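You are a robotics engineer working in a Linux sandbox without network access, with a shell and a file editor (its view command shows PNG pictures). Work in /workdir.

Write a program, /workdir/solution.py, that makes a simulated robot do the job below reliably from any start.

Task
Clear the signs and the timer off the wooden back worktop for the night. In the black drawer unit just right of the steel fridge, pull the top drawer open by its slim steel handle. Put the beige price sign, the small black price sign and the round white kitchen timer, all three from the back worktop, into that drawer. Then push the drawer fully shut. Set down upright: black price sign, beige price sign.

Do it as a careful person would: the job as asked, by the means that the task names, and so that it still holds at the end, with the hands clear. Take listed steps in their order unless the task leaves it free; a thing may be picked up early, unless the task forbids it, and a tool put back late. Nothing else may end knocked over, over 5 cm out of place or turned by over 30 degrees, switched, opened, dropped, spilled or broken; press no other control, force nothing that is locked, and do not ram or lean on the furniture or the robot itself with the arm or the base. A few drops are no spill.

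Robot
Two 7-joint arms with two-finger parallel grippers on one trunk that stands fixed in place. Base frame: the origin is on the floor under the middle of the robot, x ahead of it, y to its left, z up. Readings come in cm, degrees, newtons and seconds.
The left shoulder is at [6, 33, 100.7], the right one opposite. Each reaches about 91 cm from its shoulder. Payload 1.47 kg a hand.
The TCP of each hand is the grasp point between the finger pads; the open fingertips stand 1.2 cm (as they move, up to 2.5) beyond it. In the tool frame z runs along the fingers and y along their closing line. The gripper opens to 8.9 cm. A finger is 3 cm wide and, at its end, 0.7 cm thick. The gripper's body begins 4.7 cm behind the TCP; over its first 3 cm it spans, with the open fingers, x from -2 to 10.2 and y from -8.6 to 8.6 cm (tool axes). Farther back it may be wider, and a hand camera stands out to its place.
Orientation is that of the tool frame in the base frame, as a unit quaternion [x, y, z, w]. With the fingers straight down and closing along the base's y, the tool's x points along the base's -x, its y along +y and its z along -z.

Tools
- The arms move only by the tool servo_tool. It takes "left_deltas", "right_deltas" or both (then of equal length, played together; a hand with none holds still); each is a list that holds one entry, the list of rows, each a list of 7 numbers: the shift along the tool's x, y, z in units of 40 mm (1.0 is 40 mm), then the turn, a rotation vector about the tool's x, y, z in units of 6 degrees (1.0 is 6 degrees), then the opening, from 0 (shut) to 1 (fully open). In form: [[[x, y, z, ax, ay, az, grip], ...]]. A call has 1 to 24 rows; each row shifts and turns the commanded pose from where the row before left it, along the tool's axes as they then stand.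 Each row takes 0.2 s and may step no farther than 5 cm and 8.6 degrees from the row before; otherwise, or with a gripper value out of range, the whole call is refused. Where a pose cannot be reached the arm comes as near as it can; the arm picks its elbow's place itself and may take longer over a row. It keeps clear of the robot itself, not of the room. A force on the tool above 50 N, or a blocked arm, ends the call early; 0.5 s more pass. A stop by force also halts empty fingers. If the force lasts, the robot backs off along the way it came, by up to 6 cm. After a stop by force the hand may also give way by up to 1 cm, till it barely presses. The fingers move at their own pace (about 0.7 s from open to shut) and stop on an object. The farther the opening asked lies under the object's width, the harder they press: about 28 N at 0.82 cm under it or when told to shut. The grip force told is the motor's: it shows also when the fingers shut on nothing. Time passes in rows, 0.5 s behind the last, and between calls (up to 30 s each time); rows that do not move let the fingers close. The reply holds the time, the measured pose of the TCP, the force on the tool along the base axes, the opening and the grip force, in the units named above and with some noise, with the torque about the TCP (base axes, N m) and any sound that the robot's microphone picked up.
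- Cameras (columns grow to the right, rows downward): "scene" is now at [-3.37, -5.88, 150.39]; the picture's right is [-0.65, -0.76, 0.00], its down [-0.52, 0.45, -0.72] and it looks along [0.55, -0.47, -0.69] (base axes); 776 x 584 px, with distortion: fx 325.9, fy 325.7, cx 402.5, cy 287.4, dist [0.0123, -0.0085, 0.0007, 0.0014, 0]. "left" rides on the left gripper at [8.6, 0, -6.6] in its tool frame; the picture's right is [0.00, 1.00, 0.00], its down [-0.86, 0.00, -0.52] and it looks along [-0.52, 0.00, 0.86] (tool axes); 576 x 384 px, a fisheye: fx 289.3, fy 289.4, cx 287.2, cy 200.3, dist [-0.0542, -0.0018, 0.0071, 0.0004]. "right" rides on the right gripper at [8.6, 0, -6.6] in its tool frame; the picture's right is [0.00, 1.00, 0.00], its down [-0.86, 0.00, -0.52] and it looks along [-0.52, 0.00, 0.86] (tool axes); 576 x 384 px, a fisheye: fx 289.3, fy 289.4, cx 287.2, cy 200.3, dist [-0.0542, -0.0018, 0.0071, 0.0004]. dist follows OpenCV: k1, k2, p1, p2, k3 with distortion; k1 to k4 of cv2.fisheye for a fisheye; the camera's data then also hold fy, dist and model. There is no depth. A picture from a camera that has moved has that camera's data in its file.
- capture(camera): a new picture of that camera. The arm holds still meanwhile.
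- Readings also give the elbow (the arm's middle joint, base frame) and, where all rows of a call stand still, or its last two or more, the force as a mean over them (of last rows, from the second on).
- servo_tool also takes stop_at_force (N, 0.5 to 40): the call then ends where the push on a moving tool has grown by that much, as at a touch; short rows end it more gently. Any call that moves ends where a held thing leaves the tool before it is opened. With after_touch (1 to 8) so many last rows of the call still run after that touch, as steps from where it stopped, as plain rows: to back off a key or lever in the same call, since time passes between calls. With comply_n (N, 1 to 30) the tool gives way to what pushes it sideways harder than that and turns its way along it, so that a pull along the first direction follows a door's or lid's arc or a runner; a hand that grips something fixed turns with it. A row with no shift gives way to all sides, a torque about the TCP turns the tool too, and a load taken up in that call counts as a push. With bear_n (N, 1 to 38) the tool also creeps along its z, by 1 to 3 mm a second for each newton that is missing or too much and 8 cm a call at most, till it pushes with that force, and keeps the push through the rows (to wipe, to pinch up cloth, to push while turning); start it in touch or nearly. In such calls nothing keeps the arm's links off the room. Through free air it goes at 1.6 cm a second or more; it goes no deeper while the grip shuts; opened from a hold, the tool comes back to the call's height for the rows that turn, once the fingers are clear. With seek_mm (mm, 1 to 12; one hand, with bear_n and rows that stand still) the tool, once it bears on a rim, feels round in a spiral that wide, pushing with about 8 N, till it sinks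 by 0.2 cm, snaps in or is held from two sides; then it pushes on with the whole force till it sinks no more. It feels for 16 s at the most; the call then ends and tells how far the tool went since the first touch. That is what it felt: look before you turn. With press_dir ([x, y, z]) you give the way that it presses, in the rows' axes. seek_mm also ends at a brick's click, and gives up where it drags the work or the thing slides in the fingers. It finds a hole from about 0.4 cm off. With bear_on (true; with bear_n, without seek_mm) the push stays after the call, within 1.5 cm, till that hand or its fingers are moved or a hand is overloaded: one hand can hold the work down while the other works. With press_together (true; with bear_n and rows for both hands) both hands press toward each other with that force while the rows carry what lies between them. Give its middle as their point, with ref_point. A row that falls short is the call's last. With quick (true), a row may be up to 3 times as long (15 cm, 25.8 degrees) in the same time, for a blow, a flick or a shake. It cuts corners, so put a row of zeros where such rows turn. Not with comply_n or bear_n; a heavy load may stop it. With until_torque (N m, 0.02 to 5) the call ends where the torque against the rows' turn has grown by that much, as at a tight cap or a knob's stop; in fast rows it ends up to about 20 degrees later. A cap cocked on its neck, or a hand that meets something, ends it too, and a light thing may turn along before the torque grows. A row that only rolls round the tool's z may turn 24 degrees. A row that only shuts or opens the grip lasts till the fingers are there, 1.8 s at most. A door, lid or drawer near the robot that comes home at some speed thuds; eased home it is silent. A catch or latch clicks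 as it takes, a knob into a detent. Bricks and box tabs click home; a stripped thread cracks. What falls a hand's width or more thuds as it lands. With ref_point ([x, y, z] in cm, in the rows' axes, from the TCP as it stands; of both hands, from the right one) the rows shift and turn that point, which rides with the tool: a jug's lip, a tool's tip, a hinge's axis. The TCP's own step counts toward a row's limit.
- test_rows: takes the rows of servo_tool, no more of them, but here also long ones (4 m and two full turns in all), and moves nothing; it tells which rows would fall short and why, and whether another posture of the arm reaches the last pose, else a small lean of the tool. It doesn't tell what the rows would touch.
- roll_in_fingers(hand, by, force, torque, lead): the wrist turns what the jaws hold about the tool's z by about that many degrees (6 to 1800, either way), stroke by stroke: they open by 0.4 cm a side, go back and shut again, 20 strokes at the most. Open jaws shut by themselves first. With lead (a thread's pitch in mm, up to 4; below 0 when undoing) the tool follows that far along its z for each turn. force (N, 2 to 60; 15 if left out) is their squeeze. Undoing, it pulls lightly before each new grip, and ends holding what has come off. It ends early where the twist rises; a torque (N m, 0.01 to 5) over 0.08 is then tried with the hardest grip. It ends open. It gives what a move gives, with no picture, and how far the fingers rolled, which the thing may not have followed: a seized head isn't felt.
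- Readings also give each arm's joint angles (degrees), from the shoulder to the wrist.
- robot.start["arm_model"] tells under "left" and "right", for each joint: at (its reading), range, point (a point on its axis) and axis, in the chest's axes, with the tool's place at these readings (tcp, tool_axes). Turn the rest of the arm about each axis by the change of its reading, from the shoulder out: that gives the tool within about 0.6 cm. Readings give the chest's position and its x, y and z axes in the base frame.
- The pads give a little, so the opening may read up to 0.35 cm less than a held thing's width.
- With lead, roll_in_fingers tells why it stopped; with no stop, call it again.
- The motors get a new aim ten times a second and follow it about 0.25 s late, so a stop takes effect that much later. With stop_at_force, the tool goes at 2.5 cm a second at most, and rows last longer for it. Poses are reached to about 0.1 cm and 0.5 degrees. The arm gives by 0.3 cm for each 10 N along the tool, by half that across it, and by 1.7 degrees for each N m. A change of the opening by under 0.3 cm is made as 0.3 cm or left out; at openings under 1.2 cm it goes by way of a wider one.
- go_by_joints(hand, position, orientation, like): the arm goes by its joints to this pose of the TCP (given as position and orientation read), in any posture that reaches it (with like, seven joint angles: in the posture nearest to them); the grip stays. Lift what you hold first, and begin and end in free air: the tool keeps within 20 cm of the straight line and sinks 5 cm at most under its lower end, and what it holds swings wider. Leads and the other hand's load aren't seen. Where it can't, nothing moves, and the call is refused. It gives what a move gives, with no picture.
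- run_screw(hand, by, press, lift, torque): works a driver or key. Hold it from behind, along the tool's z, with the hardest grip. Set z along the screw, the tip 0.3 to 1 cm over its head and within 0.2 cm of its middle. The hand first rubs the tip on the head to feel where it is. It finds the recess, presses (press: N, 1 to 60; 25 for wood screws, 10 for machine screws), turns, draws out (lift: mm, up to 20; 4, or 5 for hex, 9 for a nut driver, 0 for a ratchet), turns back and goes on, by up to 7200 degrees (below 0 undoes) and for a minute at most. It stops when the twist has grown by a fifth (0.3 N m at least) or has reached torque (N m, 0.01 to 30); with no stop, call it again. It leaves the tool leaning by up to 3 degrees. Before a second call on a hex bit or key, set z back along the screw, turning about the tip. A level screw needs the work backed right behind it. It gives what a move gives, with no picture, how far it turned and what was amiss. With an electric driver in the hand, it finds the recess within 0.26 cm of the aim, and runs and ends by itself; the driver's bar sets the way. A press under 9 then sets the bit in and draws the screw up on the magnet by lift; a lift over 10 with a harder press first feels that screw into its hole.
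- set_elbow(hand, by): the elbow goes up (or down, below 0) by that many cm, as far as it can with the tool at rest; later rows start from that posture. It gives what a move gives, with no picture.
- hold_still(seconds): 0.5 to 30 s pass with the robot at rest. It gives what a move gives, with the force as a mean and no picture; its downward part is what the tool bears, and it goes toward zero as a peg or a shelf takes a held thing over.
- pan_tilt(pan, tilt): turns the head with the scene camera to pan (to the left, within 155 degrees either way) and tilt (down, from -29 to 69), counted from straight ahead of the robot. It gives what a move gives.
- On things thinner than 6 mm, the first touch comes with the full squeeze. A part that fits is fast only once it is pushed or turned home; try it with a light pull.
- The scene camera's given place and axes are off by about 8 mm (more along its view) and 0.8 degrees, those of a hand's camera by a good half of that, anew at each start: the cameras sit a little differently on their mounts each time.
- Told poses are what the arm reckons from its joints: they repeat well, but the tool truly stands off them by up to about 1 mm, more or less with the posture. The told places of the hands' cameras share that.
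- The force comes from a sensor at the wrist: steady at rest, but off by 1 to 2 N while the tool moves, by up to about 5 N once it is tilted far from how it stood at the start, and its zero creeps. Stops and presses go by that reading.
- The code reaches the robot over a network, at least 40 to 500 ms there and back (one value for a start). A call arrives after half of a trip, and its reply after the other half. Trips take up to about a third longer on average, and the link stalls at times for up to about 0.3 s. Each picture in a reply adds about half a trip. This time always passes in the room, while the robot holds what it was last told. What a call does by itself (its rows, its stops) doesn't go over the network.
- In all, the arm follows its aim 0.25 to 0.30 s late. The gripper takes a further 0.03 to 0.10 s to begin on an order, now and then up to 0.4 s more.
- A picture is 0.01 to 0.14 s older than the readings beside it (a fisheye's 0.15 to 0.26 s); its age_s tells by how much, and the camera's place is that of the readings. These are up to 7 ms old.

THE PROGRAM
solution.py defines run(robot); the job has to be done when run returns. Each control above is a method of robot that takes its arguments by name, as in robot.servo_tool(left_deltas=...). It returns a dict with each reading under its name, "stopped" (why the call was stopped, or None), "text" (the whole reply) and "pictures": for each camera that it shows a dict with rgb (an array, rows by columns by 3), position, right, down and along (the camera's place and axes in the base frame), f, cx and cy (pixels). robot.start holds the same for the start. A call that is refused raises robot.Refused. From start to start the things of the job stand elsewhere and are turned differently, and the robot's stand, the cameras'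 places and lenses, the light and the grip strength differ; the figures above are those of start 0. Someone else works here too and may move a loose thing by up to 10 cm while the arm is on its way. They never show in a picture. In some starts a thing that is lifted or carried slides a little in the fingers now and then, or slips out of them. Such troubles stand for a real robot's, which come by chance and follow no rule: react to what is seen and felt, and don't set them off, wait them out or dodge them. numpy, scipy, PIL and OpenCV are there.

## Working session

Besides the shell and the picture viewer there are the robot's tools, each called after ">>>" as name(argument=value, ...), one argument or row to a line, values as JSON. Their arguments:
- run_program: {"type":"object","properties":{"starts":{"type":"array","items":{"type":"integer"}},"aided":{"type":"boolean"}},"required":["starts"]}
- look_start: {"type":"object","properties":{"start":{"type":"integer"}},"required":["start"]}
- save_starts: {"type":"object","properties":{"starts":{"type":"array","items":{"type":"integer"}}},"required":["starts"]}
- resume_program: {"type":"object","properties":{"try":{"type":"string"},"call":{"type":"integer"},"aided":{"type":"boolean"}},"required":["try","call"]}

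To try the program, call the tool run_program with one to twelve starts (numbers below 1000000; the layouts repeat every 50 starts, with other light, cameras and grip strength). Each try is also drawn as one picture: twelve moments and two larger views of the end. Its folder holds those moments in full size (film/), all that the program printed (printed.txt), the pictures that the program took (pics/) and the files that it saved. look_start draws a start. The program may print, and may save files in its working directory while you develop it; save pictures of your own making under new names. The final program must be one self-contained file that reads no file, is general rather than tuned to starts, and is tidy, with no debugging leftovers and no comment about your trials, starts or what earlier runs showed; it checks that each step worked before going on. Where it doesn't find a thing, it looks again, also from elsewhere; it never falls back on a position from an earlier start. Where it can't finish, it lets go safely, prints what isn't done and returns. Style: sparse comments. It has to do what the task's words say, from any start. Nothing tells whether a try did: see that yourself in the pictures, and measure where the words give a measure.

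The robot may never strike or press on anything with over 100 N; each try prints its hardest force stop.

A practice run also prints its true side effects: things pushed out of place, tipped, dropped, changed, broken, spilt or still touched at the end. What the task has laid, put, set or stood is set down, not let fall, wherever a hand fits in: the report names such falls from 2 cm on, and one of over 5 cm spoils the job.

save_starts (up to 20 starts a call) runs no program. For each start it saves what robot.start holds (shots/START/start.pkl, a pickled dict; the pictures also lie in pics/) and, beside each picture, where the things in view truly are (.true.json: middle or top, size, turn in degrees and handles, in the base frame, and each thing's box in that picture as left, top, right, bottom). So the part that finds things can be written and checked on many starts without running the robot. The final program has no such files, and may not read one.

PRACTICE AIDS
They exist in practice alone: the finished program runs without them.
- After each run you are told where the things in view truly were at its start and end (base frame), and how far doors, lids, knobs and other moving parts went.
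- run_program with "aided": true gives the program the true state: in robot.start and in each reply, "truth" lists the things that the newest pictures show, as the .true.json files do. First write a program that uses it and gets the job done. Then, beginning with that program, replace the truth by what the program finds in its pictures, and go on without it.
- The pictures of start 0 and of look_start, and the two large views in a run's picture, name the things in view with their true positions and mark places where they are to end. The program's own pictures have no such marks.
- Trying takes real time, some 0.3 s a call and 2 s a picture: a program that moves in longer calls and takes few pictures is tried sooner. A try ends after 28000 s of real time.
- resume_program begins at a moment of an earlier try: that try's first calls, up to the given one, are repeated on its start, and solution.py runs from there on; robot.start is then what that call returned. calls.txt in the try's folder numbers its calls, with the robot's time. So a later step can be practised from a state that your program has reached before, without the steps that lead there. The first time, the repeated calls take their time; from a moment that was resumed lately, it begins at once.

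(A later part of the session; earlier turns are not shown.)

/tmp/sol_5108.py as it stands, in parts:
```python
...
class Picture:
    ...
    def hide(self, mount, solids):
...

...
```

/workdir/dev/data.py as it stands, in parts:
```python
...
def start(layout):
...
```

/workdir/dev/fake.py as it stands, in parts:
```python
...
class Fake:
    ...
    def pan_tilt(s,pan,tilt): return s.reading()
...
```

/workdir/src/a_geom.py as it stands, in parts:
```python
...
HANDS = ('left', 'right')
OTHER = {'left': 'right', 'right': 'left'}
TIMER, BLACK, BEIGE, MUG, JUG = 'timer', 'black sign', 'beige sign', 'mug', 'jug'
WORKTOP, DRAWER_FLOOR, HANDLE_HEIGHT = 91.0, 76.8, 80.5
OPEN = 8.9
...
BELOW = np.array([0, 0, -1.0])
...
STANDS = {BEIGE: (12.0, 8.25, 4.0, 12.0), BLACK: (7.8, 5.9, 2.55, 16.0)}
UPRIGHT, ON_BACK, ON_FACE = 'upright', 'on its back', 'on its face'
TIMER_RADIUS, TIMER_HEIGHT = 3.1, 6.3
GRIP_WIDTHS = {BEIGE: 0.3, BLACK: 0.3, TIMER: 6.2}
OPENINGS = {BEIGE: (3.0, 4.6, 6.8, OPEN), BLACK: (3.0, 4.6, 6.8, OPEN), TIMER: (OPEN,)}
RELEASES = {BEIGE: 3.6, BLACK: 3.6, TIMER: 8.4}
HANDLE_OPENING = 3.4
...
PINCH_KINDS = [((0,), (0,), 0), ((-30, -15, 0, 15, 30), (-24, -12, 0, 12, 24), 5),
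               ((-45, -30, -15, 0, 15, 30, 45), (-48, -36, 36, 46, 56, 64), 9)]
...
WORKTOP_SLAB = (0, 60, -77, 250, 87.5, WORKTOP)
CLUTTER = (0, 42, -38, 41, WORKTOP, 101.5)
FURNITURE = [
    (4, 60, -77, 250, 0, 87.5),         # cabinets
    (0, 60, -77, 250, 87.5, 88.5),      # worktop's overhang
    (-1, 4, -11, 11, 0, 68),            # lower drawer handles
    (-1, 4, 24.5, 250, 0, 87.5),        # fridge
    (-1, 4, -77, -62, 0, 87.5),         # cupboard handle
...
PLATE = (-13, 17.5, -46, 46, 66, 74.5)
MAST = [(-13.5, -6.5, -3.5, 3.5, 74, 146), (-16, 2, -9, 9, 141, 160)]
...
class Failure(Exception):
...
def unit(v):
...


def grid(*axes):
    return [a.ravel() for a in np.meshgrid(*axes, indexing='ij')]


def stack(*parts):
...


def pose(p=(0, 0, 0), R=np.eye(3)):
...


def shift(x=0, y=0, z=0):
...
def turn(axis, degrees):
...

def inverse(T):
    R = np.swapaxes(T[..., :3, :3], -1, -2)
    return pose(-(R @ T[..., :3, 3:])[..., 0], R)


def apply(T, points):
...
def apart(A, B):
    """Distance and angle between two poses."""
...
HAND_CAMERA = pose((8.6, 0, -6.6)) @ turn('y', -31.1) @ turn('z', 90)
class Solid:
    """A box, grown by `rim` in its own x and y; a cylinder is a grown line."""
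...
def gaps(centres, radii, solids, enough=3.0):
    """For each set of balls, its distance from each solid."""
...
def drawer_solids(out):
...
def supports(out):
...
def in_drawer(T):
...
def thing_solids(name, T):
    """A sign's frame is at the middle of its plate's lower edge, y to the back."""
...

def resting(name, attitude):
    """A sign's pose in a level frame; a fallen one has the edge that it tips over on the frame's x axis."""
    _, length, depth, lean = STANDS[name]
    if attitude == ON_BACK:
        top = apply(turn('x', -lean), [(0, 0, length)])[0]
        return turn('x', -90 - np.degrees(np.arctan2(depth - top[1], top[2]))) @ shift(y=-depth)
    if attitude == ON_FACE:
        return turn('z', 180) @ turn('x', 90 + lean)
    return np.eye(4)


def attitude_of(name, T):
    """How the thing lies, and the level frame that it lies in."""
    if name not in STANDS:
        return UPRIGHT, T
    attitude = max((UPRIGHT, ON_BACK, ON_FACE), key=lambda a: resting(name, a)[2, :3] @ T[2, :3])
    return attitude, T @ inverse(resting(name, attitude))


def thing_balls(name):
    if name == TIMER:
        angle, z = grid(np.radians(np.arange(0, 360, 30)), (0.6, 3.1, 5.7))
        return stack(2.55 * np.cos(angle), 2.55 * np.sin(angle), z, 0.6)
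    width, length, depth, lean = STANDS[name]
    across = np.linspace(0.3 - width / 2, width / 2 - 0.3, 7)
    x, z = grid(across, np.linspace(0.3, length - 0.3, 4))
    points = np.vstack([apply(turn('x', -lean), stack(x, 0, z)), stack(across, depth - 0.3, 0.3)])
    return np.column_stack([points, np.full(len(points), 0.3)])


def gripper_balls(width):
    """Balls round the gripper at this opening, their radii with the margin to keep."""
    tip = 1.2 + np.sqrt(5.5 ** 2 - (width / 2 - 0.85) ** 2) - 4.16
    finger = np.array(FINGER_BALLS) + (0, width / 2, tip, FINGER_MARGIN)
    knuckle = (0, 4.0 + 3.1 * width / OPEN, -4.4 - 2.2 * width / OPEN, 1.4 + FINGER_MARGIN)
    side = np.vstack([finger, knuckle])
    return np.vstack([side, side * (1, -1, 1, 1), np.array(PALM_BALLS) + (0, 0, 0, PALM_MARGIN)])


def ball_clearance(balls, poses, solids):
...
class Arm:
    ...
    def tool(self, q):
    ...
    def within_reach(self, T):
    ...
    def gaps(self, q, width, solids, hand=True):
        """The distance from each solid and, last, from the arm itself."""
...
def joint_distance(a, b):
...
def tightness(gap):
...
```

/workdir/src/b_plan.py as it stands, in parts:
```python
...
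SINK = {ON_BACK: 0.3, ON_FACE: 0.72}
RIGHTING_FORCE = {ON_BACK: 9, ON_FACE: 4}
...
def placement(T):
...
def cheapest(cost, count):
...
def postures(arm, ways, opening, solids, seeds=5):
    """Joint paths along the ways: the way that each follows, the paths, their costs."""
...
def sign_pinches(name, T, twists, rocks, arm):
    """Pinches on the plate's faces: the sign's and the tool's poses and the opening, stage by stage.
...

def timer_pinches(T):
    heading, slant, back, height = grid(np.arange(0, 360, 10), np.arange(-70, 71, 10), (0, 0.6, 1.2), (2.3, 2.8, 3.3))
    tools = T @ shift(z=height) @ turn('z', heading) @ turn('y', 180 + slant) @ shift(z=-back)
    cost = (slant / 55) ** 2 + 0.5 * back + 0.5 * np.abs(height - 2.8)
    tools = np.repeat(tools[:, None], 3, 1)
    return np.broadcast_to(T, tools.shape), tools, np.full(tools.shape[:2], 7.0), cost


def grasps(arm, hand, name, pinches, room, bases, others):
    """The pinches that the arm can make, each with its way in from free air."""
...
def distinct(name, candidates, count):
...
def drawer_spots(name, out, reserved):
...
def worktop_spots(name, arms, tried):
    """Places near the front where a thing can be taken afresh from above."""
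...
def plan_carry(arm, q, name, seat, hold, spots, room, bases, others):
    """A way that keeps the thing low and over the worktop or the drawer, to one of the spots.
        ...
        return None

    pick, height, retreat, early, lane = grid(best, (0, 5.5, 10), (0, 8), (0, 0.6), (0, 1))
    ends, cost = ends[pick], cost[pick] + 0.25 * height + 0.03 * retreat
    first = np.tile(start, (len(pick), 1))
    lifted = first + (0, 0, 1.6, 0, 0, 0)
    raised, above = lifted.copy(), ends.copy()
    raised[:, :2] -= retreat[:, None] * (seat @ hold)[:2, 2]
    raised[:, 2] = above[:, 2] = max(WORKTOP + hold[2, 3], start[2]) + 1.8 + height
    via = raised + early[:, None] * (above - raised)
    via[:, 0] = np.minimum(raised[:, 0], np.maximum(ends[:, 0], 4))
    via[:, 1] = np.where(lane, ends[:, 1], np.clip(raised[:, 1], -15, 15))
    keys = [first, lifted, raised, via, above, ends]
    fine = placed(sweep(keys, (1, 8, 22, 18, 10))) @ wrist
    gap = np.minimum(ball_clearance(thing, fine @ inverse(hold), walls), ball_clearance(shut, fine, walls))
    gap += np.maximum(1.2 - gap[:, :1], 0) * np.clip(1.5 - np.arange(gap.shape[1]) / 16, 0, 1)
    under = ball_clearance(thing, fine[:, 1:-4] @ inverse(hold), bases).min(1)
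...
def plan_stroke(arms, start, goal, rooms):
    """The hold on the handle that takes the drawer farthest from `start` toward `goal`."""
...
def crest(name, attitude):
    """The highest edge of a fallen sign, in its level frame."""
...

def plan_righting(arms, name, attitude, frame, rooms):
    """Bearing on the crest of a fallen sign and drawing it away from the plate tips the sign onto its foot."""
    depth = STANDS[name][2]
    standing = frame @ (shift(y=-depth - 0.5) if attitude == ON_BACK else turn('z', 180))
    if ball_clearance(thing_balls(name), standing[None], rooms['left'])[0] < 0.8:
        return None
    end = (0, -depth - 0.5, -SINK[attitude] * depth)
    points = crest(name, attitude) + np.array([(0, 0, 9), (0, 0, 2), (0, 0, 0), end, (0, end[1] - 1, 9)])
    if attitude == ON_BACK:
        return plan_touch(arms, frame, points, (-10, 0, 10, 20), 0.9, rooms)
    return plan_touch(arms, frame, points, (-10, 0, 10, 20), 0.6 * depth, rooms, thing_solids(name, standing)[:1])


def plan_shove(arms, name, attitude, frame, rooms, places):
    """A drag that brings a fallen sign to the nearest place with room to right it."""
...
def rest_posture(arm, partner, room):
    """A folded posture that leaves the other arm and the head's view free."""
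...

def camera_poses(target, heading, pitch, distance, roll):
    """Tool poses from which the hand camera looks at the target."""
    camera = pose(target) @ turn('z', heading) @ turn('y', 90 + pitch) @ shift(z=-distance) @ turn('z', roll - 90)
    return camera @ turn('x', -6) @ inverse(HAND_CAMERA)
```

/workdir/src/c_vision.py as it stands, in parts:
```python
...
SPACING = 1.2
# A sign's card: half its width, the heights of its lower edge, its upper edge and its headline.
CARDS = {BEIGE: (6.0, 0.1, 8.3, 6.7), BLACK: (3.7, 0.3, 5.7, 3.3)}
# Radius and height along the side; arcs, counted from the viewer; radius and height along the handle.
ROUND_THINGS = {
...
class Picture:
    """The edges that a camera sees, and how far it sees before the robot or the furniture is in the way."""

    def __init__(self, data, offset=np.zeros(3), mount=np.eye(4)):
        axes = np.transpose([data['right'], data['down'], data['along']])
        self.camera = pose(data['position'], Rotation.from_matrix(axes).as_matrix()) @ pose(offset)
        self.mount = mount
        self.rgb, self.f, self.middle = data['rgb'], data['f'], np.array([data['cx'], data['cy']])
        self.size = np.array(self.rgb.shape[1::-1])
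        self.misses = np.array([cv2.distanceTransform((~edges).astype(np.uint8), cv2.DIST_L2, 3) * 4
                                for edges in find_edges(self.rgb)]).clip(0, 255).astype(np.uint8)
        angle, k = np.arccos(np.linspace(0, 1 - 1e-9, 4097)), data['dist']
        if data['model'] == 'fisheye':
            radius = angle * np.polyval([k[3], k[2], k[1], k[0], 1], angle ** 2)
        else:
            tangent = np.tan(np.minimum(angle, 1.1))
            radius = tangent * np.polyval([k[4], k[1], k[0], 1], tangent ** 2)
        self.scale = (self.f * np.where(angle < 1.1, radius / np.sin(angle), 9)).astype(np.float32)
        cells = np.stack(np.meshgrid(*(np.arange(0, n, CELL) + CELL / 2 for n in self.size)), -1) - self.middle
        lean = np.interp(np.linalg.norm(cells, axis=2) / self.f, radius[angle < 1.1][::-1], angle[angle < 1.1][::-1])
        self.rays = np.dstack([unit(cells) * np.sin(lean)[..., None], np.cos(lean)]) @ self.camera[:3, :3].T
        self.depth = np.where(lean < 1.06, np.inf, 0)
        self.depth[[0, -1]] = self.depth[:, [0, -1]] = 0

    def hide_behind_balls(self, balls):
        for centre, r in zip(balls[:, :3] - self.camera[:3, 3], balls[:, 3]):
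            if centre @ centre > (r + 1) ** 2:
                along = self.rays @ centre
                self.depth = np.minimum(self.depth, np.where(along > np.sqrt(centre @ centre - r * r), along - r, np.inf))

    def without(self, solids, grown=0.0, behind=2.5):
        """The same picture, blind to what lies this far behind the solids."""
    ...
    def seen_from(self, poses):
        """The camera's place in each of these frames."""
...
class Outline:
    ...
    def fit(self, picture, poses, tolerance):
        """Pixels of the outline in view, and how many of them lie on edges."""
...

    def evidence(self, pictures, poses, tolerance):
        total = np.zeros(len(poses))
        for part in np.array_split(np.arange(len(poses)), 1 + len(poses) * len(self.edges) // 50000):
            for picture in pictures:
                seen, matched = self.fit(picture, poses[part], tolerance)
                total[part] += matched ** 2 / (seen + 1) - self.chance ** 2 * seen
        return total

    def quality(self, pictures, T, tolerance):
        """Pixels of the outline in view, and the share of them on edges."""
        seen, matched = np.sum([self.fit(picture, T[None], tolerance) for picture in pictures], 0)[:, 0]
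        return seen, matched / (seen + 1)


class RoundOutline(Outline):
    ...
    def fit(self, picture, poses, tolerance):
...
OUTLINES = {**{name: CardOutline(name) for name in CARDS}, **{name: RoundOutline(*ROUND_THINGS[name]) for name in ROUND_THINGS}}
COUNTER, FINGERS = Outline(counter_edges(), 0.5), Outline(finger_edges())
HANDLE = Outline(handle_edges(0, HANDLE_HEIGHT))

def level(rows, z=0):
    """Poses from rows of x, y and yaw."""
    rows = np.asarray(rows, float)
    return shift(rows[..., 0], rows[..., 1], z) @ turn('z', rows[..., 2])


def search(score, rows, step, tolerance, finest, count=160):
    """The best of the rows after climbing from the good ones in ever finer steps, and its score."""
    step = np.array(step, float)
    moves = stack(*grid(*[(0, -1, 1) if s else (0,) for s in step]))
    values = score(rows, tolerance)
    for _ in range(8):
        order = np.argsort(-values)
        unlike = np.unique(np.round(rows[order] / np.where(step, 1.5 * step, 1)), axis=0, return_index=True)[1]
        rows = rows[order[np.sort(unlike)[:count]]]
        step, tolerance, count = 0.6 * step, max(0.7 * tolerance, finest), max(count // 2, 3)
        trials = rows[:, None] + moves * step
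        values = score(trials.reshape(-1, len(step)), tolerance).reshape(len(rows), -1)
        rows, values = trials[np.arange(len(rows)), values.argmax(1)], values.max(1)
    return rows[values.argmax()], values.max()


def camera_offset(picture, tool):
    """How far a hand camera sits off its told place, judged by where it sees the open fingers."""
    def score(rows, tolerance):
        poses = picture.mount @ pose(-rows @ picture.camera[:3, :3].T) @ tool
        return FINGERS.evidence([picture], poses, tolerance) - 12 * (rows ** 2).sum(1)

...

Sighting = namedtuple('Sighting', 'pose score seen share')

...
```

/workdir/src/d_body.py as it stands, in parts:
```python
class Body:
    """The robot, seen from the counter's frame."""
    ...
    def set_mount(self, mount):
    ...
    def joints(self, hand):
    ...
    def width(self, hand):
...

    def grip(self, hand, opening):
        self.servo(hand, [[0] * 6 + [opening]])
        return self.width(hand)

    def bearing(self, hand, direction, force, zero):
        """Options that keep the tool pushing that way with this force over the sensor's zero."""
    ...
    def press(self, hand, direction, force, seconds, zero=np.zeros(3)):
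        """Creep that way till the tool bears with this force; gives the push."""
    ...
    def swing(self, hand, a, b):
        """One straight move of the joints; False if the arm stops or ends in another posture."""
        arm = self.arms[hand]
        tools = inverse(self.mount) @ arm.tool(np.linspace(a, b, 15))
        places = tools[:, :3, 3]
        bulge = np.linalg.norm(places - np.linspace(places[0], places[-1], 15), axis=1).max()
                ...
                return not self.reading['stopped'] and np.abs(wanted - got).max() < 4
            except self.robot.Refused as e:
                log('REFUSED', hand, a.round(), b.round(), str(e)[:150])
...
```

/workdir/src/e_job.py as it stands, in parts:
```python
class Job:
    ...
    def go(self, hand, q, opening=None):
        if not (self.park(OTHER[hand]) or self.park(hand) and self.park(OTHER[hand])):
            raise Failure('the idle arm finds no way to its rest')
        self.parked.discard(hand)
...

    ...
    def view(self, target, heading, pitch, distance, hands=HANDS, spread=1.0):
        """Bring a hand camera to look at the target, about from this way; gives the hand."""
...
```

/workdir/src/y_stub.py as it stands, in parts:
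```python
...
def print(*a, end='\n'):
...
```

```bash
cd /workdir; mkdir -p old; cp -r src old/src_aided; python3 - <<'E'
import re
# geometry
s=open('src/a_geom.py').read()
s=s.replace("UPRIGHT, ON_BACK, ON_FACE = 'upright', 'on its back', 'on its face'\n","""UPRIGHT, ON_BACK, ON_FACE = 'upright', 'on its back', 'on its face'
ATTITUDES = {BEIGE: (UPRIGHT, ON_BACK, ON_FACE), BLACK: (UPRIGHT, ON_BACK, ON_FACE), TIMER: (UPRIGHT, ON_BACK),
             MUG: (UPRIGHT,), JUG: (UPRIGHT,)}
""")
i=s.index('def resting('); j=s.index('def thing_balls')
s=s[:i]+'''def resting(name, attitude):
    """A thing's pose in a level frame; a fallen sign has the edge that it tips over on the frame's x axis."""
    if attitude == UPRIGHT:
        return np.eye(4)
    if name == TIMER:
        return shift(0, TIMER_HEIGHT / 2, TIMER_RADIUS) @ turn('x', 90)
    _, length, depth, lean = STANDS[name]
    if attitude == ON_FACE:
        return turn('z', 180) @ turn('x', 90 + lean)
    top = apply(turn('x', -lean), [(0, 0, length)])[0]
    return turn('x', -90 - np.degrees(np.arctan2(depth - top[1], top[2]))) @ shift(y=-depth)


def attitude_of(name, T):
    """How the thing lies, and the level frame that it lies in."""
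    attitude = max(ATTITUDES[name], key=lambda a: resting(name, a)[2, :3] @ T[2, :3])
    return attitude, T @ inverse(resting(name, attitude))


'''+s[j:]
s=s.replace("def thing_balls(name):\n    if name == TIMER:","def thing_balls(name):\n    if name not in STANDS:")
s=s.replace('''def gripper_balls(width):''','''def middle(name, T):
    return apply(T, thing_balls(name)[:, :3]).mean(0)


def turned_round(name, T):
    """A sign that lies on its face looks the same end for end."""
    centre = apply(T @ turn('x', -STANDS[name][3]), [(0, 0, STANDS[name][1] / 2)])[0]
    return pose(centre) @ turn('z', 180) @ pose(-centre) @ T


def gripper_balls(width):''')
s=s.replace('''def grid(*axes):''','''def angle_between(directions, other):
    return np.degrees(np.arccos(np.clip(directions @ other, -1, 1)))


def grid(*axes):''')
s=s.replace('''def inverse(T):''','''def level(rows, z=0):
    """Poses from rows of x, y and yaw."""
    rows = np.asarray(rows, float)
    return shift(rows[..., 0], rows[..., 1], z) @ turn('z', rows[..., 2])


def inverse(T):''')
open('src/a_geom.py','w').write(s)

s=open('src/b_plan.py').read()
s=s.replace('''def timer_pinches(T):
    heading, slant, back, height = grid(np.arange(0, 360, 10), np.arange''','''def timer_pinches(T):
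    attitude, T = attitude_of(TIMER, T)
    headings = np.arange(0, 360, 10) if attitude == UPRIGHT else np.add(*grid((0, 90, 180, 270), (-12, 0, 12)))
    heading, slant, back, height = grid(headings, np.arange''')
s=s.replace("start[2]) + 1.8 + height","start[2]) + 2.2 + height")
s=s.replace('''def camera_poses(target, heading, pitch, distance, roll):
    """Tool poses from which the hand camera looks at the target."""
    camera = pose(target) @ turn('z', heading) @ turn('y', 90 + pitch) @ shift(z=-distance) @ turn('z', roll - 90)
    return camera @ turn('x', -6) @ inverse(HAND_CAMERA)''','''def plan_views(arms, target, distance, wish, rooms, now):
    """Hands and postures from which a hand camera looks at the target; `wish` prices the directions to look in."""
    heading, pitch = grid(np.arange(-90, 91, 15), np.arange(25, 80, 10))
    lines = pose(target) @ turn('z', heading) @ turn('y', 90 + pitch)
    k, farther, roll = grid(np.arange(len(lines)), (0, 5, 11), (-40, 0, 40, 180))
    tools = lines[k] @ shift(z=-distance - farther) @ turn('z', roll - 90) @ turn('x', -6) @ inverse(HAND_CAMERA)
    cost, found = wish(lines[:, :3, 2])[k] + (farther / 8) ** 2 + np.abs(roll) / 80, []
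    for hand, arm in arms.items():
        gap = ball_clearance(gripper_balls(OPEN), tools, rooms[hand])
        total = np.where(arm.within_reach(tools), cost + tightness(gap - 1.5), np.inf)
        best = cheapest(total, 300)
        best = np.concatenate([best[:50], best[50::5]])
        which, path, strain = postures(arm, tools[best, None], OPEN, rooms[hand], 3)
        total = total[best[which]] + 2 * strain + joint_distance(path[:, 0], now[hand]) / 60
        found += [(total[k], hand, path[k, 0]) for k in cheapest(total, 2)]
    return [view[1:] for view in sorted(found, key=lambda f: f[0])]''')
open('src/b_plan.py','w').write(s)

s=open('src/d_body.py').read()
s=re.sub(r"\n *if self.reading\['stopped'\]: log\(.*","",s); s=re.sub(r"\n *if np.abs\(wanted - got\).max\(\) > 2.5: log\(.*","",s); s=re.sub(r"\n *log\('REFUSED'.*","",s).replace("Refused as e:","Refused:")
s=s.replace('''    def grip(self, hand, opening):''','''    def arrived(self, hand, T):
        distance, angle = apart(self.tool(hand), T)
        return distance < 1.0 and angle < 5

    def grip(self, hand, opening):''')
open('src/d_body.py','w').write(s)

s=open('src/c_vision.py').read()
i=s.index('def level('); j=s.index('def search(')
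s=s[:i]+s[j:]
s=s.replace("def __init__(self, data, offset=np.zeros(3), mount=np.eye(4)):","def __init__(self, data, mount):").replace(".as_matrix()) @ pose(offset)",".as_matrix())")
s=s.replace("# Radius and height along the side","# The evidence that a thing needs to count as found.\nCONVINCING = {BEIGE: 170, BLACK: 115, TIMER: 130, MUG: 200, JUG: 170}\n# Radius and height along the side")
s=s.replace('''        poses = picture.mount @ pose(-rows @ picture.camera[:3, :3].T) @ tool
''','''        poses = pose(-rows @ (picture.mount @ picture.camera)[:3, :3].T) @ tool
''')
i=s.index("Sighting = namedtuple")
s=s[:i]+'''def fit_counter(pictures, rows, step, tolerance, finest):
    """The pose of the pictures' frame in the counter's, and the share of the counter's edges that this explains."""
    row, _ = search(lambda r, t: COUNTER.evidence(pictures, inverse(level(r)), t), rows, step, tolerance, finest)
    return level(row), COUNTER.share(pictures, inverse(level(row)), 1.0)


def locate(name, pictures, places, attitude):
    """The evidence for the pose near one of the places, rows of x, y and z, that fits the pictures best, and that pose."""
    lying = resting(name, attitude)
    lying = shift(y=-middle(name, lying)[1]) @ lying
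    turns = {BEIGE: 40, BLACK: 30, TIMER: 1 if attitude == UPRIGHT else 16}.get(name, 8)
    index, yaw = grid(np.arange(len(places)), np.arange(turns) * 360 / turns)
    rows, allowed = stack(places[index, 0], places[index, 1], yaw, places[index, 2]), cKDTree(places)

    def score(rows, tolerance):
        evidence = OUTLINES[name].evidence(pictures, level(rows, rows[:, 3]) @ lying, tolerance)
        return np.where(allowed.query(rows[:, [0, 1, 3]])[0] < 0.8 * SPACING, evidence, -np.inf)

    row, value = search(score, rows, (SPACING, SPACING, 360 / turns % 360, 0), 0.5, 0.15, 200)
    return value, level(row, row[3]) @ lying
'''
s=s.replace('''    def quality(self, pictures, T, tolerance):
        """Pixels of the outline in view, and the share of them on edges."""
        seen, matched = np.sum([self.fit(picture, T[None], tolerance) for picture in pictures], 0)[:, 0]
        return seen, matched / (seen + 1)
''','''    def share(self, pictures, T, tolerance):
        seen, matched = np.sum([self.fit(picture, T[None], tolerance) for picture in pictures], 0)[:, 0]
        return matched / (seen + 1)

    def lacking(self, picture, T, pixels, share):
        """Whether so many pixels should be in view at this pose, but less than this share is there."""
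        seen, matched = self.fit(picture, shift(*grid(*[np.linspace(-0.5, 0.5, 5)] * 2)) @ T, 0.12)
        return seen.min() > pixels and (matched / seen).max() < share
''')
open('src/c_vision.py','w').write(s)
E
cat > src/e_watch.py <<'E'


class Room:
    """What stands where, and the arms' ways through it."""

    def __init__(self, robot):
        self.body = Body(robot)
        self.arms = self.body.arms
        self.things = {}
        self.unsure = True
        self.out = self.wide = 0.0
        self.rests = {}
        self.parked = set()

    def fixtures(self):
        return [Solid(r) for r in FURNITURE] + [Solid(r, self.body.mount) for r in [PLATE] + MAST]

    def room(self, hand):
        other = OTHER[hand]
        q = self.body.joints(other) if other in self.parked else self.rests[other]
        return self.fixtures() + self.arms[other].solids(q, OPEN)

    def others(self, name=None):
        return [s for key, T in self.things.items() if key != name for s in thing_solids(key, T)]

    def counter(self):
        """While a thing is not accounted for, the whole worktop counts as taken."""
        return supports(self.out) + drawer_solids(self.out) + self.others() + [Solid(CLUTTER)] * self.unsure

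    def set_out(self, out):
        for name, T in self.things.items():
            if in_drawer(T):
                self.things[name] = shift(self.out - out) @ T
        self.out = out

    def plan_rests(self):
        x, y = grid(np.linspace(PLATE[0], PLATE[1], 16), np.linspace(PLATE[2], PLATE[3], 47))
        plate = apply(self.body.mount, stack(x, y, 0))
        self.wide = min(29.0, 2.0 - plate[np.abs(plate[:, 1]) < 26, 0].max(initial=-99))
        solids = self.fixtures() + supports(self.wide) + drawer_solids(self.wide) + [Solid(CLUTTER)]
        self.rests = {hand: rest_posture(self.arms[hand], self.arms[OTHER[hand]], solids) for hand in HANDS}

    def travel(self, hand, q):
        other = OTHER[hand]
        arm = self.arms[other].solids(self.body.joints(other), self.body.opening[other])
        return self.body.travel(hand, q, self.fixtures() + arm + self.counter())

    def park(self, hand):
        if hand not in self.parked and self.travel(hand, self.rests[hand]):
            self.parked.add(hand)
        return hand in self.parked

    def go(self, hand, q, opening):
        """Put the other arm to rest and this one into the posture; False if no way leads there."""
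        if not (self.park(OTHER[hand]) or self.park(hand) and self.park(OTHER[hand])):
            raise Failure('the idle arm finds no way to its rest')
        self.parked.discard(hand)
        if opening < self.body.opening[hand] - 0.1:
            self.body.grip(hand, opening)
        if not self.travel(hand, q):
            return False
        if opening > self.body.opening[hand] + 0.1:
            self.body.grip(hand, opening)
        return True


class Watcher(Room):
    """Keeps the room up to date from the cameras."""

    def __init__(self, robot):
        super().__init__(robot)
        self.offsets = {hand: [] for hand in HANDS}

    def picture(self, camera, data=None):
        body = self.body
        picture = Picture(data or body.robot.capture(camera=camera)['pictures'][camera], body.mount)
        if camera in HANDS:
            offsets = self.offsets[camera]
            if len(offsets) < 5 and body.width(camera) > OPEN - 0.15:
                offsets.append(camera_offset(picture, body.tool(camera)))
            picture.camera = picture.camera @ pose(np.median(offsets or [np.zeros(3)], 0))
        for hand, arm in self.arms.items():
            centres, radii = arm.balls(body.joints(hand), OPEN)
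            gripper, count = gripper_balls(body.width(hand)), len(arm.link)
            centres = np.vstack([centres[0, :count], apply(body.tool(hand), gripper[:, :3])])
            picture.hide_behind_balls(centres, np.append(radii[:count] - 1, gripper[:, 3] - 0.2))
        return picture

    def look(self, target, distance, wish):
        """A list of one picture of the target, or of none if no camera gets there."""
        rooms = {hand: self.room(hand) + self.counter() for hand in HANDS}
        now = {hand: self.body.joints(hand) for hand in HANDS}
        for hand, q in plan_views(self.arms, target, distance, wish, rooms, now):
            if self.go(hand, q, OPEN):
                return [self.picture(hand)]
        return []

    def look_along(self, target, heading, pitch, distance):
        wanted = (turn('z', heading) @ turn('y', pitch))[:3, 0]
        return self.look(target, distance, lambda directions: (angle_between(directions, wanted) / 15) ** 2)

    def look_round(self, swing):
        views = SURVEY + [((-self.out / 3, y, 80), -4 * y, 65, 34) for y in (-10, 10) if self.out > 15]
        return [picture for target, heading, pitch, distance in views
                for picture in self.look_along(target, heading + swing, pitch, distance)]

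    def look_closely(self, name, former):
        """From where the thing is in plain view, and from another side than before."""
        T, solids = self.things[name], self.fixtures() + [Solid(WORKTOP_SLAB)] + drawer_solids(self.out) + self.others(name)
        target, points = middle(name, T), apply(T, thing_balls(name)[::3, :3])

        def wish(directions):
            sight = points - np.arange(2, 22, 1.2)[:, None, None, None] * directions[:, None]
            hidden = gaps(sight.reshape(-1, 1, 3), np.array([0.3]), solids).min(1).reshape(sight.shape[:3]).min(0) < 0
            cost = 12 * hidden.mean(1) + (angle_between(directions, BELOW) / 25 - 1.6) ** 2
            for picture in former:
                cost += np.maximum(45 - angle_between(directions, -unit(picture.seen_from(pose(target)[None])[0])), 0) / 4
            if name in STANDS:
                cost += 12 * np.maximum(0.55 - np.abs(directions @ (T @ OUTLINES[name].plate)[:3, 1]), 0)
            return cost

        return self.look(target, 24, wish)

    def masked(self, picture, name):
        """The picture without what the furniture and the other things hide."""
        solids = [Solid(r) for r in FURNITURE[5:12] + [WORKTOP_SLAB]] + drawer_solids(self.out)[:4]
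        return picture.without(solids).without(self.others(name), 0.3, -99)

    def sight(self, name, pictures, attitudes, centre=np.zeros(3), radius=np.inf):
        """For each attitude the evidence and the pose that fit best, the best of them first."""
        places = np.vstack([stack(*grid(np.arange(2.4, 50, SPACING), np.arange(-37, 41, SPACING)), WORKTOP),
                            stack(*grid(np.arange(7.5 - self.out, 3, SPACING), np.arange(-19, 20, SPACING)), DRAWER_FLOOR)])
        room = gaps(places[:, None] + (0, 0, 3), np.zeros(1), self.fixtures() + self.others(name)).min(1)
        places = places[(room > 1.5) & (np.linalg.norm((places - centre)[:, :2], axis=1) < radius)]
        if not len(places):
            return [(0, self.things[name])]
        pictures = [self.masked(picture, name) for picture in pictures]
        return sorted((locate(name, pictures, places, attitude) for attitude in attitudes), key=lambda s: -s[0])

    def find_counter(self):
        pictures = [self.picture(camera, data) for camera, data in self.body.robot.start['pictures'].items()]
        rows = stack(*grid(np.arange(-85, -25, 5), np.arange(-60, 71, 5), np.arange(-90, 91, 3)))
        for pan, needed in ((None, 0.69), (0, 0.69), (-50, 0.69), (50, 0.6)):
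            if pan is not None:
                self.body.robot.pan_tilt(pan=pan, tilt=35)
                pictures.append(self.picture('scene'))
            mount, share = fit_counter(pictures, rows, (5, 5, 3), 3.0, 1.0)
            if share > needed:
                return self.body.set_mount(mount)
        raise Failure('the counter is not in sight')

    def survey(self):
        """Find the counter, then settle its place and find what stands on it from closer by."""
        self.find_counter()
        self.plan_rests()
        pictures = self.look_round(0)
        rows = stack(*grid(*[np.linspace(-3, 3, 5)] * 2, np.linspace(-2, 2, 5)))
        correction, share = fit_counter([p.without([Solid(WORKTOP_SLAB)]) for p in pictures], rows, (1.5, 1.5, 1), 1.5, 0.25)
        if share < 0.55:
            raise Failure('the counter is not where it seemed to be')
        self.body.set_mount(correction @ self.body.mount)
        self.plan_rests()
        for picture in pictures:
            picture.mount = self.body.mount
        self.measure_drawer(pictures)
        evidence = {}
        for name in (MUG, JUG, TIMER, BEIGE, BLACK):
            evidence[name], self.things[name] = self.sight(name, pictures, [UPRIGHT])[0]
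        for name in evidence:
            if evidence[name] < 1.2 * CONVINCING[name]:
                self.find(name)
        self.unsure = False

    def measure_drawer(self, pictures=()):
        outs = np.arange(-1, 36, 0.1)
        for heading, pitch in ((0, 55), (-35, 45), (35, 45)):
            pictures = list(pictures) or self.look_along((-self.out, 0, HANDLE_HEIGHT), heading, pitch, 30)
            evidence = HANDLE.evidence([p.without([Solid(WORKTOP_SLAB)]) for p in pictures], shift(-outs), 0.15)
            if evidence.max() > 120:
                return self.set_out(max(outs[evidence.argmax()], 0))
            pictures = ()
        raise Failure("the drawer's handle is not in sight")

    def confirm(self, name):
        """Look at the thing's place till pictures from several sides agree on it; gives them, or none."""
        guess, pictures = self.things[name], []
        for count in range(1, 5):
            pictures += self.look_closely(name, pictures)
            (evidence, T), *rivals = self.sight(name, pictures, ATTITUDES[name], middle(name, guess), 15)
            if attitude_of(name, T)[0] == ON_FACE and T[:3, 0] @ guess[:3, 0] < 0:
                T = turned_round(name, T)
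            if evidence > 0.3 * CONVINCING[name] * count:
                self.things[name] = T
            clear = count == 4 or all(evidence > 1.4 * rival for rival, _ in rivals)
            if count > 1 and clear and evidence > CONVINCING[name] * (0.6 + 0.2 * count):
                return pictures
        return []

    def find(self, name):
        """Confirm the thing's place; failing that, look all over for it."""
        unsure, pictures = self.unsure, self.confirm(name)
        for swing in (-25, 25):
            if not pictures:
                self.unsure = True
                _, self.things[name] = self.sight(name, self.look_round(swing), ATTITUDES[name])[0]
                pictures = self.confirm(name)
        self.unsure = unsure
        return pictures

    def strays(self, picture, name):
        """The other things that the picture does not show where they were."""
        return {other for other, T in self.things.items()
                if other != name and OUTLINES[other].lacking(self.masked(picture, other), T, 170, 0.25)}

    def look_at(self, name):
        pictures = self.find(name)
        if not pictures:
            raise Failure(f'the {name} is not to be found')
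        for other in sorted(set.union(*(self.strays(picture, name) for picture in pictures))):
            self.find(other)

    def undisturbed(self, name, hand):
        """Whether the hand that is about to take the thing sees everything still in its place."""
        picture = self.picture(hand)
        outline, pixels, share = (OUTLINES[name].top, 25, 0.78) if name in STANDS else (OUTLINES[name], 100, 0.33)
        return not (outline.lacking(self.masked(picture, name), self.things[name], pixels, share) or self.strays(picture, name))
E
cat > src/f_job.py <<'E'


class Job(Watcher):
    def __init__(self, robot):
        super().__init__(robot)
        self.reserved = []
        self.staged = {name: [] for name in GRIP_WIDTHS}
        self.alarms = dict.fromkeys(GRIP_WIDTHS, 0)
        self.stowed = set()

    def slide(self, goal):
        """Take the drawer by its handle to `goal`, in as many strokes as the arms need."""
        body = self.body
        for _ in range(6):
            if abs(self.out - goal) < (2.5 if goal else 0.8):
                return
            rooms = {hand: self.room(hand) + self.others() for hand in HANDS}
            for hand, way, path, end in plan_stroke(self.arms, self.out, goal, rooms):
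                if self.go(hand, path[0], HANDLE_OPENING):
                    break
            else:
                raise Failure('no arm reaches the handle')
            if body.move(hand, way[0]) and body.move(hand, way[2], stop_at_force=10) and 0.7 < body.grip(hand, 0) < 1.5:
                self.stroke(hand, way[2], end)
            body.grip(hand, HANDLE_OPENING)
            body.move(hand, body.tool(hand) @ shift(z=-7))
            self.measure_drawer()
        raise Failure('the drawer does not go where it should')

    def stroke(self, hand, start, end):
        """Gently, so that what stands in the drawer stays standing; the last of the way home goes by force."""
        body, travel = self.body, self.out - (end or 1.0)
        ease = (1 - np.cos(np.linspace(0, np.pi, 24)[1:])) / 2
        if body.move(hand, shift(ease * travel) @ start) and not end:
            body.press(hand, (1, 0, 0), 14, 3.0)
        self.set_out(self.out - (body.tool(hand) - start)[0, 3])

    def plan(self, name, detour):
        """The best grasp and carry: straight into the drawer, or first to a handier place."""
        T, others, bases = self.things[name], self.others(name), supports(self.out)
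        rooms = {hand: self.room(hand) + drawer_solids(self.out) for hand in HANDS}
        targets = ((drawer_spots(name, self.out, self.reserved * (name != TIMER)), 0),
                   (worktop_spots(name, self.arms, self.staged[name]), detour))
        best, least = None, np.inf
        for twists, rocks, floor in PINCH_KINDS[:1 if name == TIMER else None]:
            if least < floor:
                break
            found = []
            for hand, arm in self.arms.items():
                pinches = timer_pinches(T) if name == TIMER else sign_pinches(name, T, twists, rocks, arm)
                found += grasps(arm, hand, name, pinches, rooms[hand], bases, others)
            for grasp in distinct(name, found, 8):
                for spots, extra in targets:
                    if grasp.cost + extra + 1.2 < least:
                        carry = plan_carry(self.arms[grasp.hand], grasp.path[-1], name, grasp.seat, grasp.hold,
                                           spots, rooms[grasp.hand], bases, others)
                        if carry and grasp.cost + 0.6 * carry.cost + extra < least:
                            best, least = (grasp, carry), grasp.cost + 0.6 * carry.cost + extra
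        return best

    def reserve(self):
        """Keep the signs away from where the wide open hand is to leave the timer."""
        plan = self.plan(TIMER, np.inf)
        if plan:
            balls = gripper_balls(RELEASES[TIMER])
            self.reserved = thing_solids(TIMER, plan[1].end) + [
                Solid((0, 0, 0, 0, -r, 15), pose(c), r) for c, r in zip(apply(plan[1].way[-1], balls[:, :3]), balls[:, 3])]

    def holds(self, hand, name):
        return abs(self.body.width(hand) - GRIP_WIDTHS[name]) < (0.5 if name == TIMER else 0.2)

    def pick(self, name, grasp):
        body, hand = self.body, grasp.hand
        if not self.go(hand, grasp.path[0], grasp.opening):
            return False
        ready = body.move(hand, grasp.way[:3], step=1.5) and body.arrived(hand, grasp.way[2])
        if not ready or self.alarms[name] < 3 and not self.undisturbed(name, hand):
            self.alarms[name] += ready
            body.move(hand, grasp.way[1::-1], step=1.5)
            return False
        if body.move(hand, grasp.way[-1], stop_at_force=8):
            if grasp.spans[0] > 1 and name != TIMER:
                spans = np.maximum(np.minimum(grasp.spans, grasp.opening), 1.3)
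                body.move(hand, grasp.closing[[0, 0, 0, 1, 2, 3, 4, 5, 6]], step=0.3,
                          openings=np.concatenate([np.linspace(grasp.opening, spans[0], 4)[1:], spans[1:]]))
            body.grip(hand, 0)
            if self.holds(hand, name):
                return True
            body.grip(hand, grasp.opening)
        body.move(hand, grasp.way[-2::-1], step=1.5)
        return False

    def carry(self, name, grasp, way):
        """Bring the held thing to the end of the way, or back if that is barred, and set it down."""
        body, hand, end = self.body, grasp.hand, way[-1]
        if not (body.move(hand, way[1:5], step=1.5) and self.holds(hand, name)
                and body.move(hand, way[5:-4], step=1.8) and body.arrived(hand, way[-5])):
            body.grip(hand, 0)
            here, end = np.linalg.norm((way - body.tool(hand))[1:, :3, 3], axis=1).argmin(), way[0]
            if self.holds(hand, name):
                body.move(hand, way[1:][here::-1], step=1.5)
        zero = body.force(hand)
        if self.holds(hand, name) and (body.tool(hand) - end)[2, 3] > 3.5:
            body.move(hand, shift(z=3) @ end, stop_at_force=5)
        self.set_down(hand, RELEASES[name], zero)
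        x, y, _, yaw = placement(body.tool(hand) @ inverse(grasp.hold))[:4]
        self.things[name] = level((x, y, yaw), WORKTOP if x > 0 else DRAWER_FLOOR)
        if x > 0:
            self.staged[name].append(self.things[name])
        body.move(hand, shift(z=np.clip(WORKTOP + 3 - body.tool(hand)[2, 3], 7.5, 13)) @ body.tool(hand), step=1.5)

    def set_down(self, hand, opening, zero):
        """Lower what the hand holds till it rests, and let go."""
        for _ in range(3):
            if self.body.width(hand) < 0.1:
                return
            if self.body.press(hand, BELOW, 4, 3.0, zero) > 2:
                break
        self.body.grip(hand, opening)

    def bear_on(self, touch, force):
        """Set the shut fingertips on the thing; gives the force sensor's zero, or None if they miss it."""
        body, hand = self.body, touch.hand
        if not self.go(hand, touch.path[0], 0):
            return None
        if body.move(hand, touch.way[0]) and body.move(hand, touch.way[1], stop_at_force=6):
            zero = body.force(hand)
            if body.press(hand, BELOW, force, 3.0, zero) > force / 2 and (touch.way[2] - body.tool(hand))[2, 3] < 1.6:
                return zero
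        body.move(hand, touch.way[0])
        return None

    def stand_up(self, name):
        """One step toward getting a fallen sign back onto its foot."""
        attitude, frame = attitude_of(name, self.things[name])
        inside = in_drawer(frame)
        near = drawer_solids(self.out) + self.others(name) + [Solid(WORKTOP_SLAB)] * inside
        rooms = {hand: self.room(hand) + near for hand in HANDS}
        righting, shove = plan_righting(self.arms, name, attitude, frame, rooms), None
        if not righting or righting.cost > 7:
            x, y = grid(np.arange(11 - self.out, -3, 2.0) if inside else np.arange(7, 24, 3.0), np.arange(-14, 15, 3.5))
            shove = plan_shove(self.arms, name, attitude, frame, rooms, stack(x, y, frame[2, 3]))
        if shove:
            self.drag(name, shove)
        elif not (righting and self.tip(name, righting)):
            if attitude == ON_FACE:
                self.things[name] = turned_round(name, self.things[name])
            elif not righting:
                raise Failure(f'there is no way to stand the {name} up')

    def drag(self, name, touch):
        body, hand, zero = self.body, touch.hand, self.bear_on(touch, 6)
        if zero is not None:
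            move = pose((touch.way[3] - touch.way[2])[:3, 3])
            body.move(hand, move @ body.tool(hand), step=0.5, **body.bearing(hand, BELOW, 6, zero))
            body.move(hand, shift(z=11) @ body.tool(hand))
            self.things[name] = move @ self.things[name]

    def tip(self, name, touch):
        """Draw the sign's crest along till it sinks; False if the fingers find no crest."""
        attitude, frame = attitude_of(name, self.things[name])
        body, hand, depth, force = self.body, touch.hand, STANDS[name][2], RIGHTING_FORCE[attitude]
        zero = self.bear_on(touch, force)
        if zero is None:
            return False
        top = body.tool(hand)[2, 3]
        for _ in range(round(3 * depth) + 3):
            ahead = pose(-0.5 * frame[:3, 1]) @ body.tool(hand)
            if not body.move(hand, ahead, step=0.1, **body.bearing(hand, BELOW, force, zero)):
                break
            if top - body.tool(hand)[2, 3] > SINK[attitude] * depth:
                self.things[name] = standing(name, attitude, frame)
                break
        body.move(hand, pose((0, 0, 10) - frame[:3, 1]) @ body.tool(hand), step=0.5)
        return True

    def put_away(self, name):
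        """Look, and do the next thing that it needs, till it is seen to be in the drawer as it should be."""
        for attempt in range(12):
            self.look_at(name)
            if name in STANDS and attitude_of(name, self.things[name])[0] != UPRIGHT:
                self.stand_up(name)
            elif in_drawer(self.things[name]):
                return
            else:
                plan = self.plan(name, 5 + 10 * attempt)
                if plan is None:
                    raise Failure(f'there is no way to take the {name}')
                if self.pick(name, plan[0]):
                    self.carry(name, plan[0], plan[1].way)
        raise Failure(f'the {name} does not get into the drawer')

    def work(self):
        self.survey()
        self.slide(self.wide)
        self.reserve()
        # The signs come up twice: later work in the drawer may upset them.
        for name in (BEIGE, BLACK, TIMER, BEIGE, BLACK):
            try:
                self.put_away(name)
                self.stowed.add(name)
            except Failure as failure:
                self.stowed.discard(name)
                print(f'Left for now: {failure}.')
        self.slide(0)
        for hand in HANDS:
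            self.park(hand)

    def let_go(self):
        for hand in HANDS:
            if self.body.opening[hand] == 0:
                self.set_down(hand, min(self.body.width(hand) + 2.5, OPEN), self.body.force(hand))
                self.body.move(hand, self.body.tool(hand) @ shift(z=-7))


def run(robot):
    job, undone = Job(robot), []
    try:
        job.work()
    except Exception as error:
        print(f'Stopped: {error}.')
        undone.append('shutting the drawer')
        job.let_go()
    undone[:0] = [f'putting away the {name}' for name in GRIP_WIDTHS if name not in job.stowed]
    print('Not done: ' + ', '.join(undone) + '.' if undone else 'Done.')
E
python3 - <<'E'
s=open('/workdir/src/b_plan.py').read()
s=s.replace('''def plan_righting(''','''def standing(name, attitude, frame):
    """Where a fallen sign comes to stand when it is tipped onto its foot."""
    return frame @ (shift(y=-STANDS[name][2] - 0.5) if attitude == ON_BACK else turn('z', 180))


def plan_righting(''')
s=s.replace('''    depth = STANDS[name][2]
    standing = frame @ (shift(y=-depth - 0.5) if attitude == ON_BACK else turn('z', 180))
    if ball_clearance(thing_balls(name), standing[None]''','''    depth, upright = STANDS[name][2], standing(name, attitude, frame)
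    if ball_clearance(thing_balls(name), upright[None]''').replace("thing_solids(name, standing)[:1]","thing_solids(name, upright)[:1]")
open('/workdir/src/b_plan.py','w').write(s)
s=open('/workdir/src/c_vision.py').read()
s=s.replace('''    def hide_behind_balls(self, balls):
        for centre, r in zip(balls[:, :3] - self.camera[:3, 3], balls[:, 3]):''','''    def hide_behind_balls(self, centres, radii):
        for centre, r in zip(apply(inverse(self.mount), centres) - self.camera[:3, 3], radii):''')
s=s.replace("# A sign's card:","""# Views of the counter: target, heading, pitch, distance.
SURVEY = [((0, 0, 78), 0, 35, 36), ((14, 18, 93), -20, 45, 38), ((26, 12, 93), 10, 65, 36), ((18, 8, 93), 40, 35, 40),
          ((18, -8, 93), -35, 35, 40), ((18, -22, 93), 15, 40, 38), ((20, -26, 93), -55, 42, 36)]
# A sign's card:""")
open('/workdir/src/c_vision.py','w').write(s)
E
rm src/e_job.py; mv src/x_*.py src/y_stub.py old/; cat dev/lint.py; dev/build.sh a_geom.py b_plan.py c_vision.py d_body.py e_watch.py f_job.py
```

```text
"""Report names that are used but never bound, and top-level names never used."""
import symtable,builtins,sys,ast
src=open(sys.argv[1] if len(sys.argv)>1 else '/workdir/solution.py').read(); top=symtable.symtable(src,'s','exec')
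known={s.get_name() for s in top.get_symbols() if s.is_assigned() or s.is_imported() or s.is_namespace()}|set(dir(builtins))
def walk(t):
    for s in t.get_symbols():
        if s.is_global() and s.is_referenced() and s.get_name() not in known: print('UNDEFINED',s.get_name(),'in',t.get_name())
    for c in t.get_children(): walk(c)
walk(top)
1584 /workdir/solution.py
```

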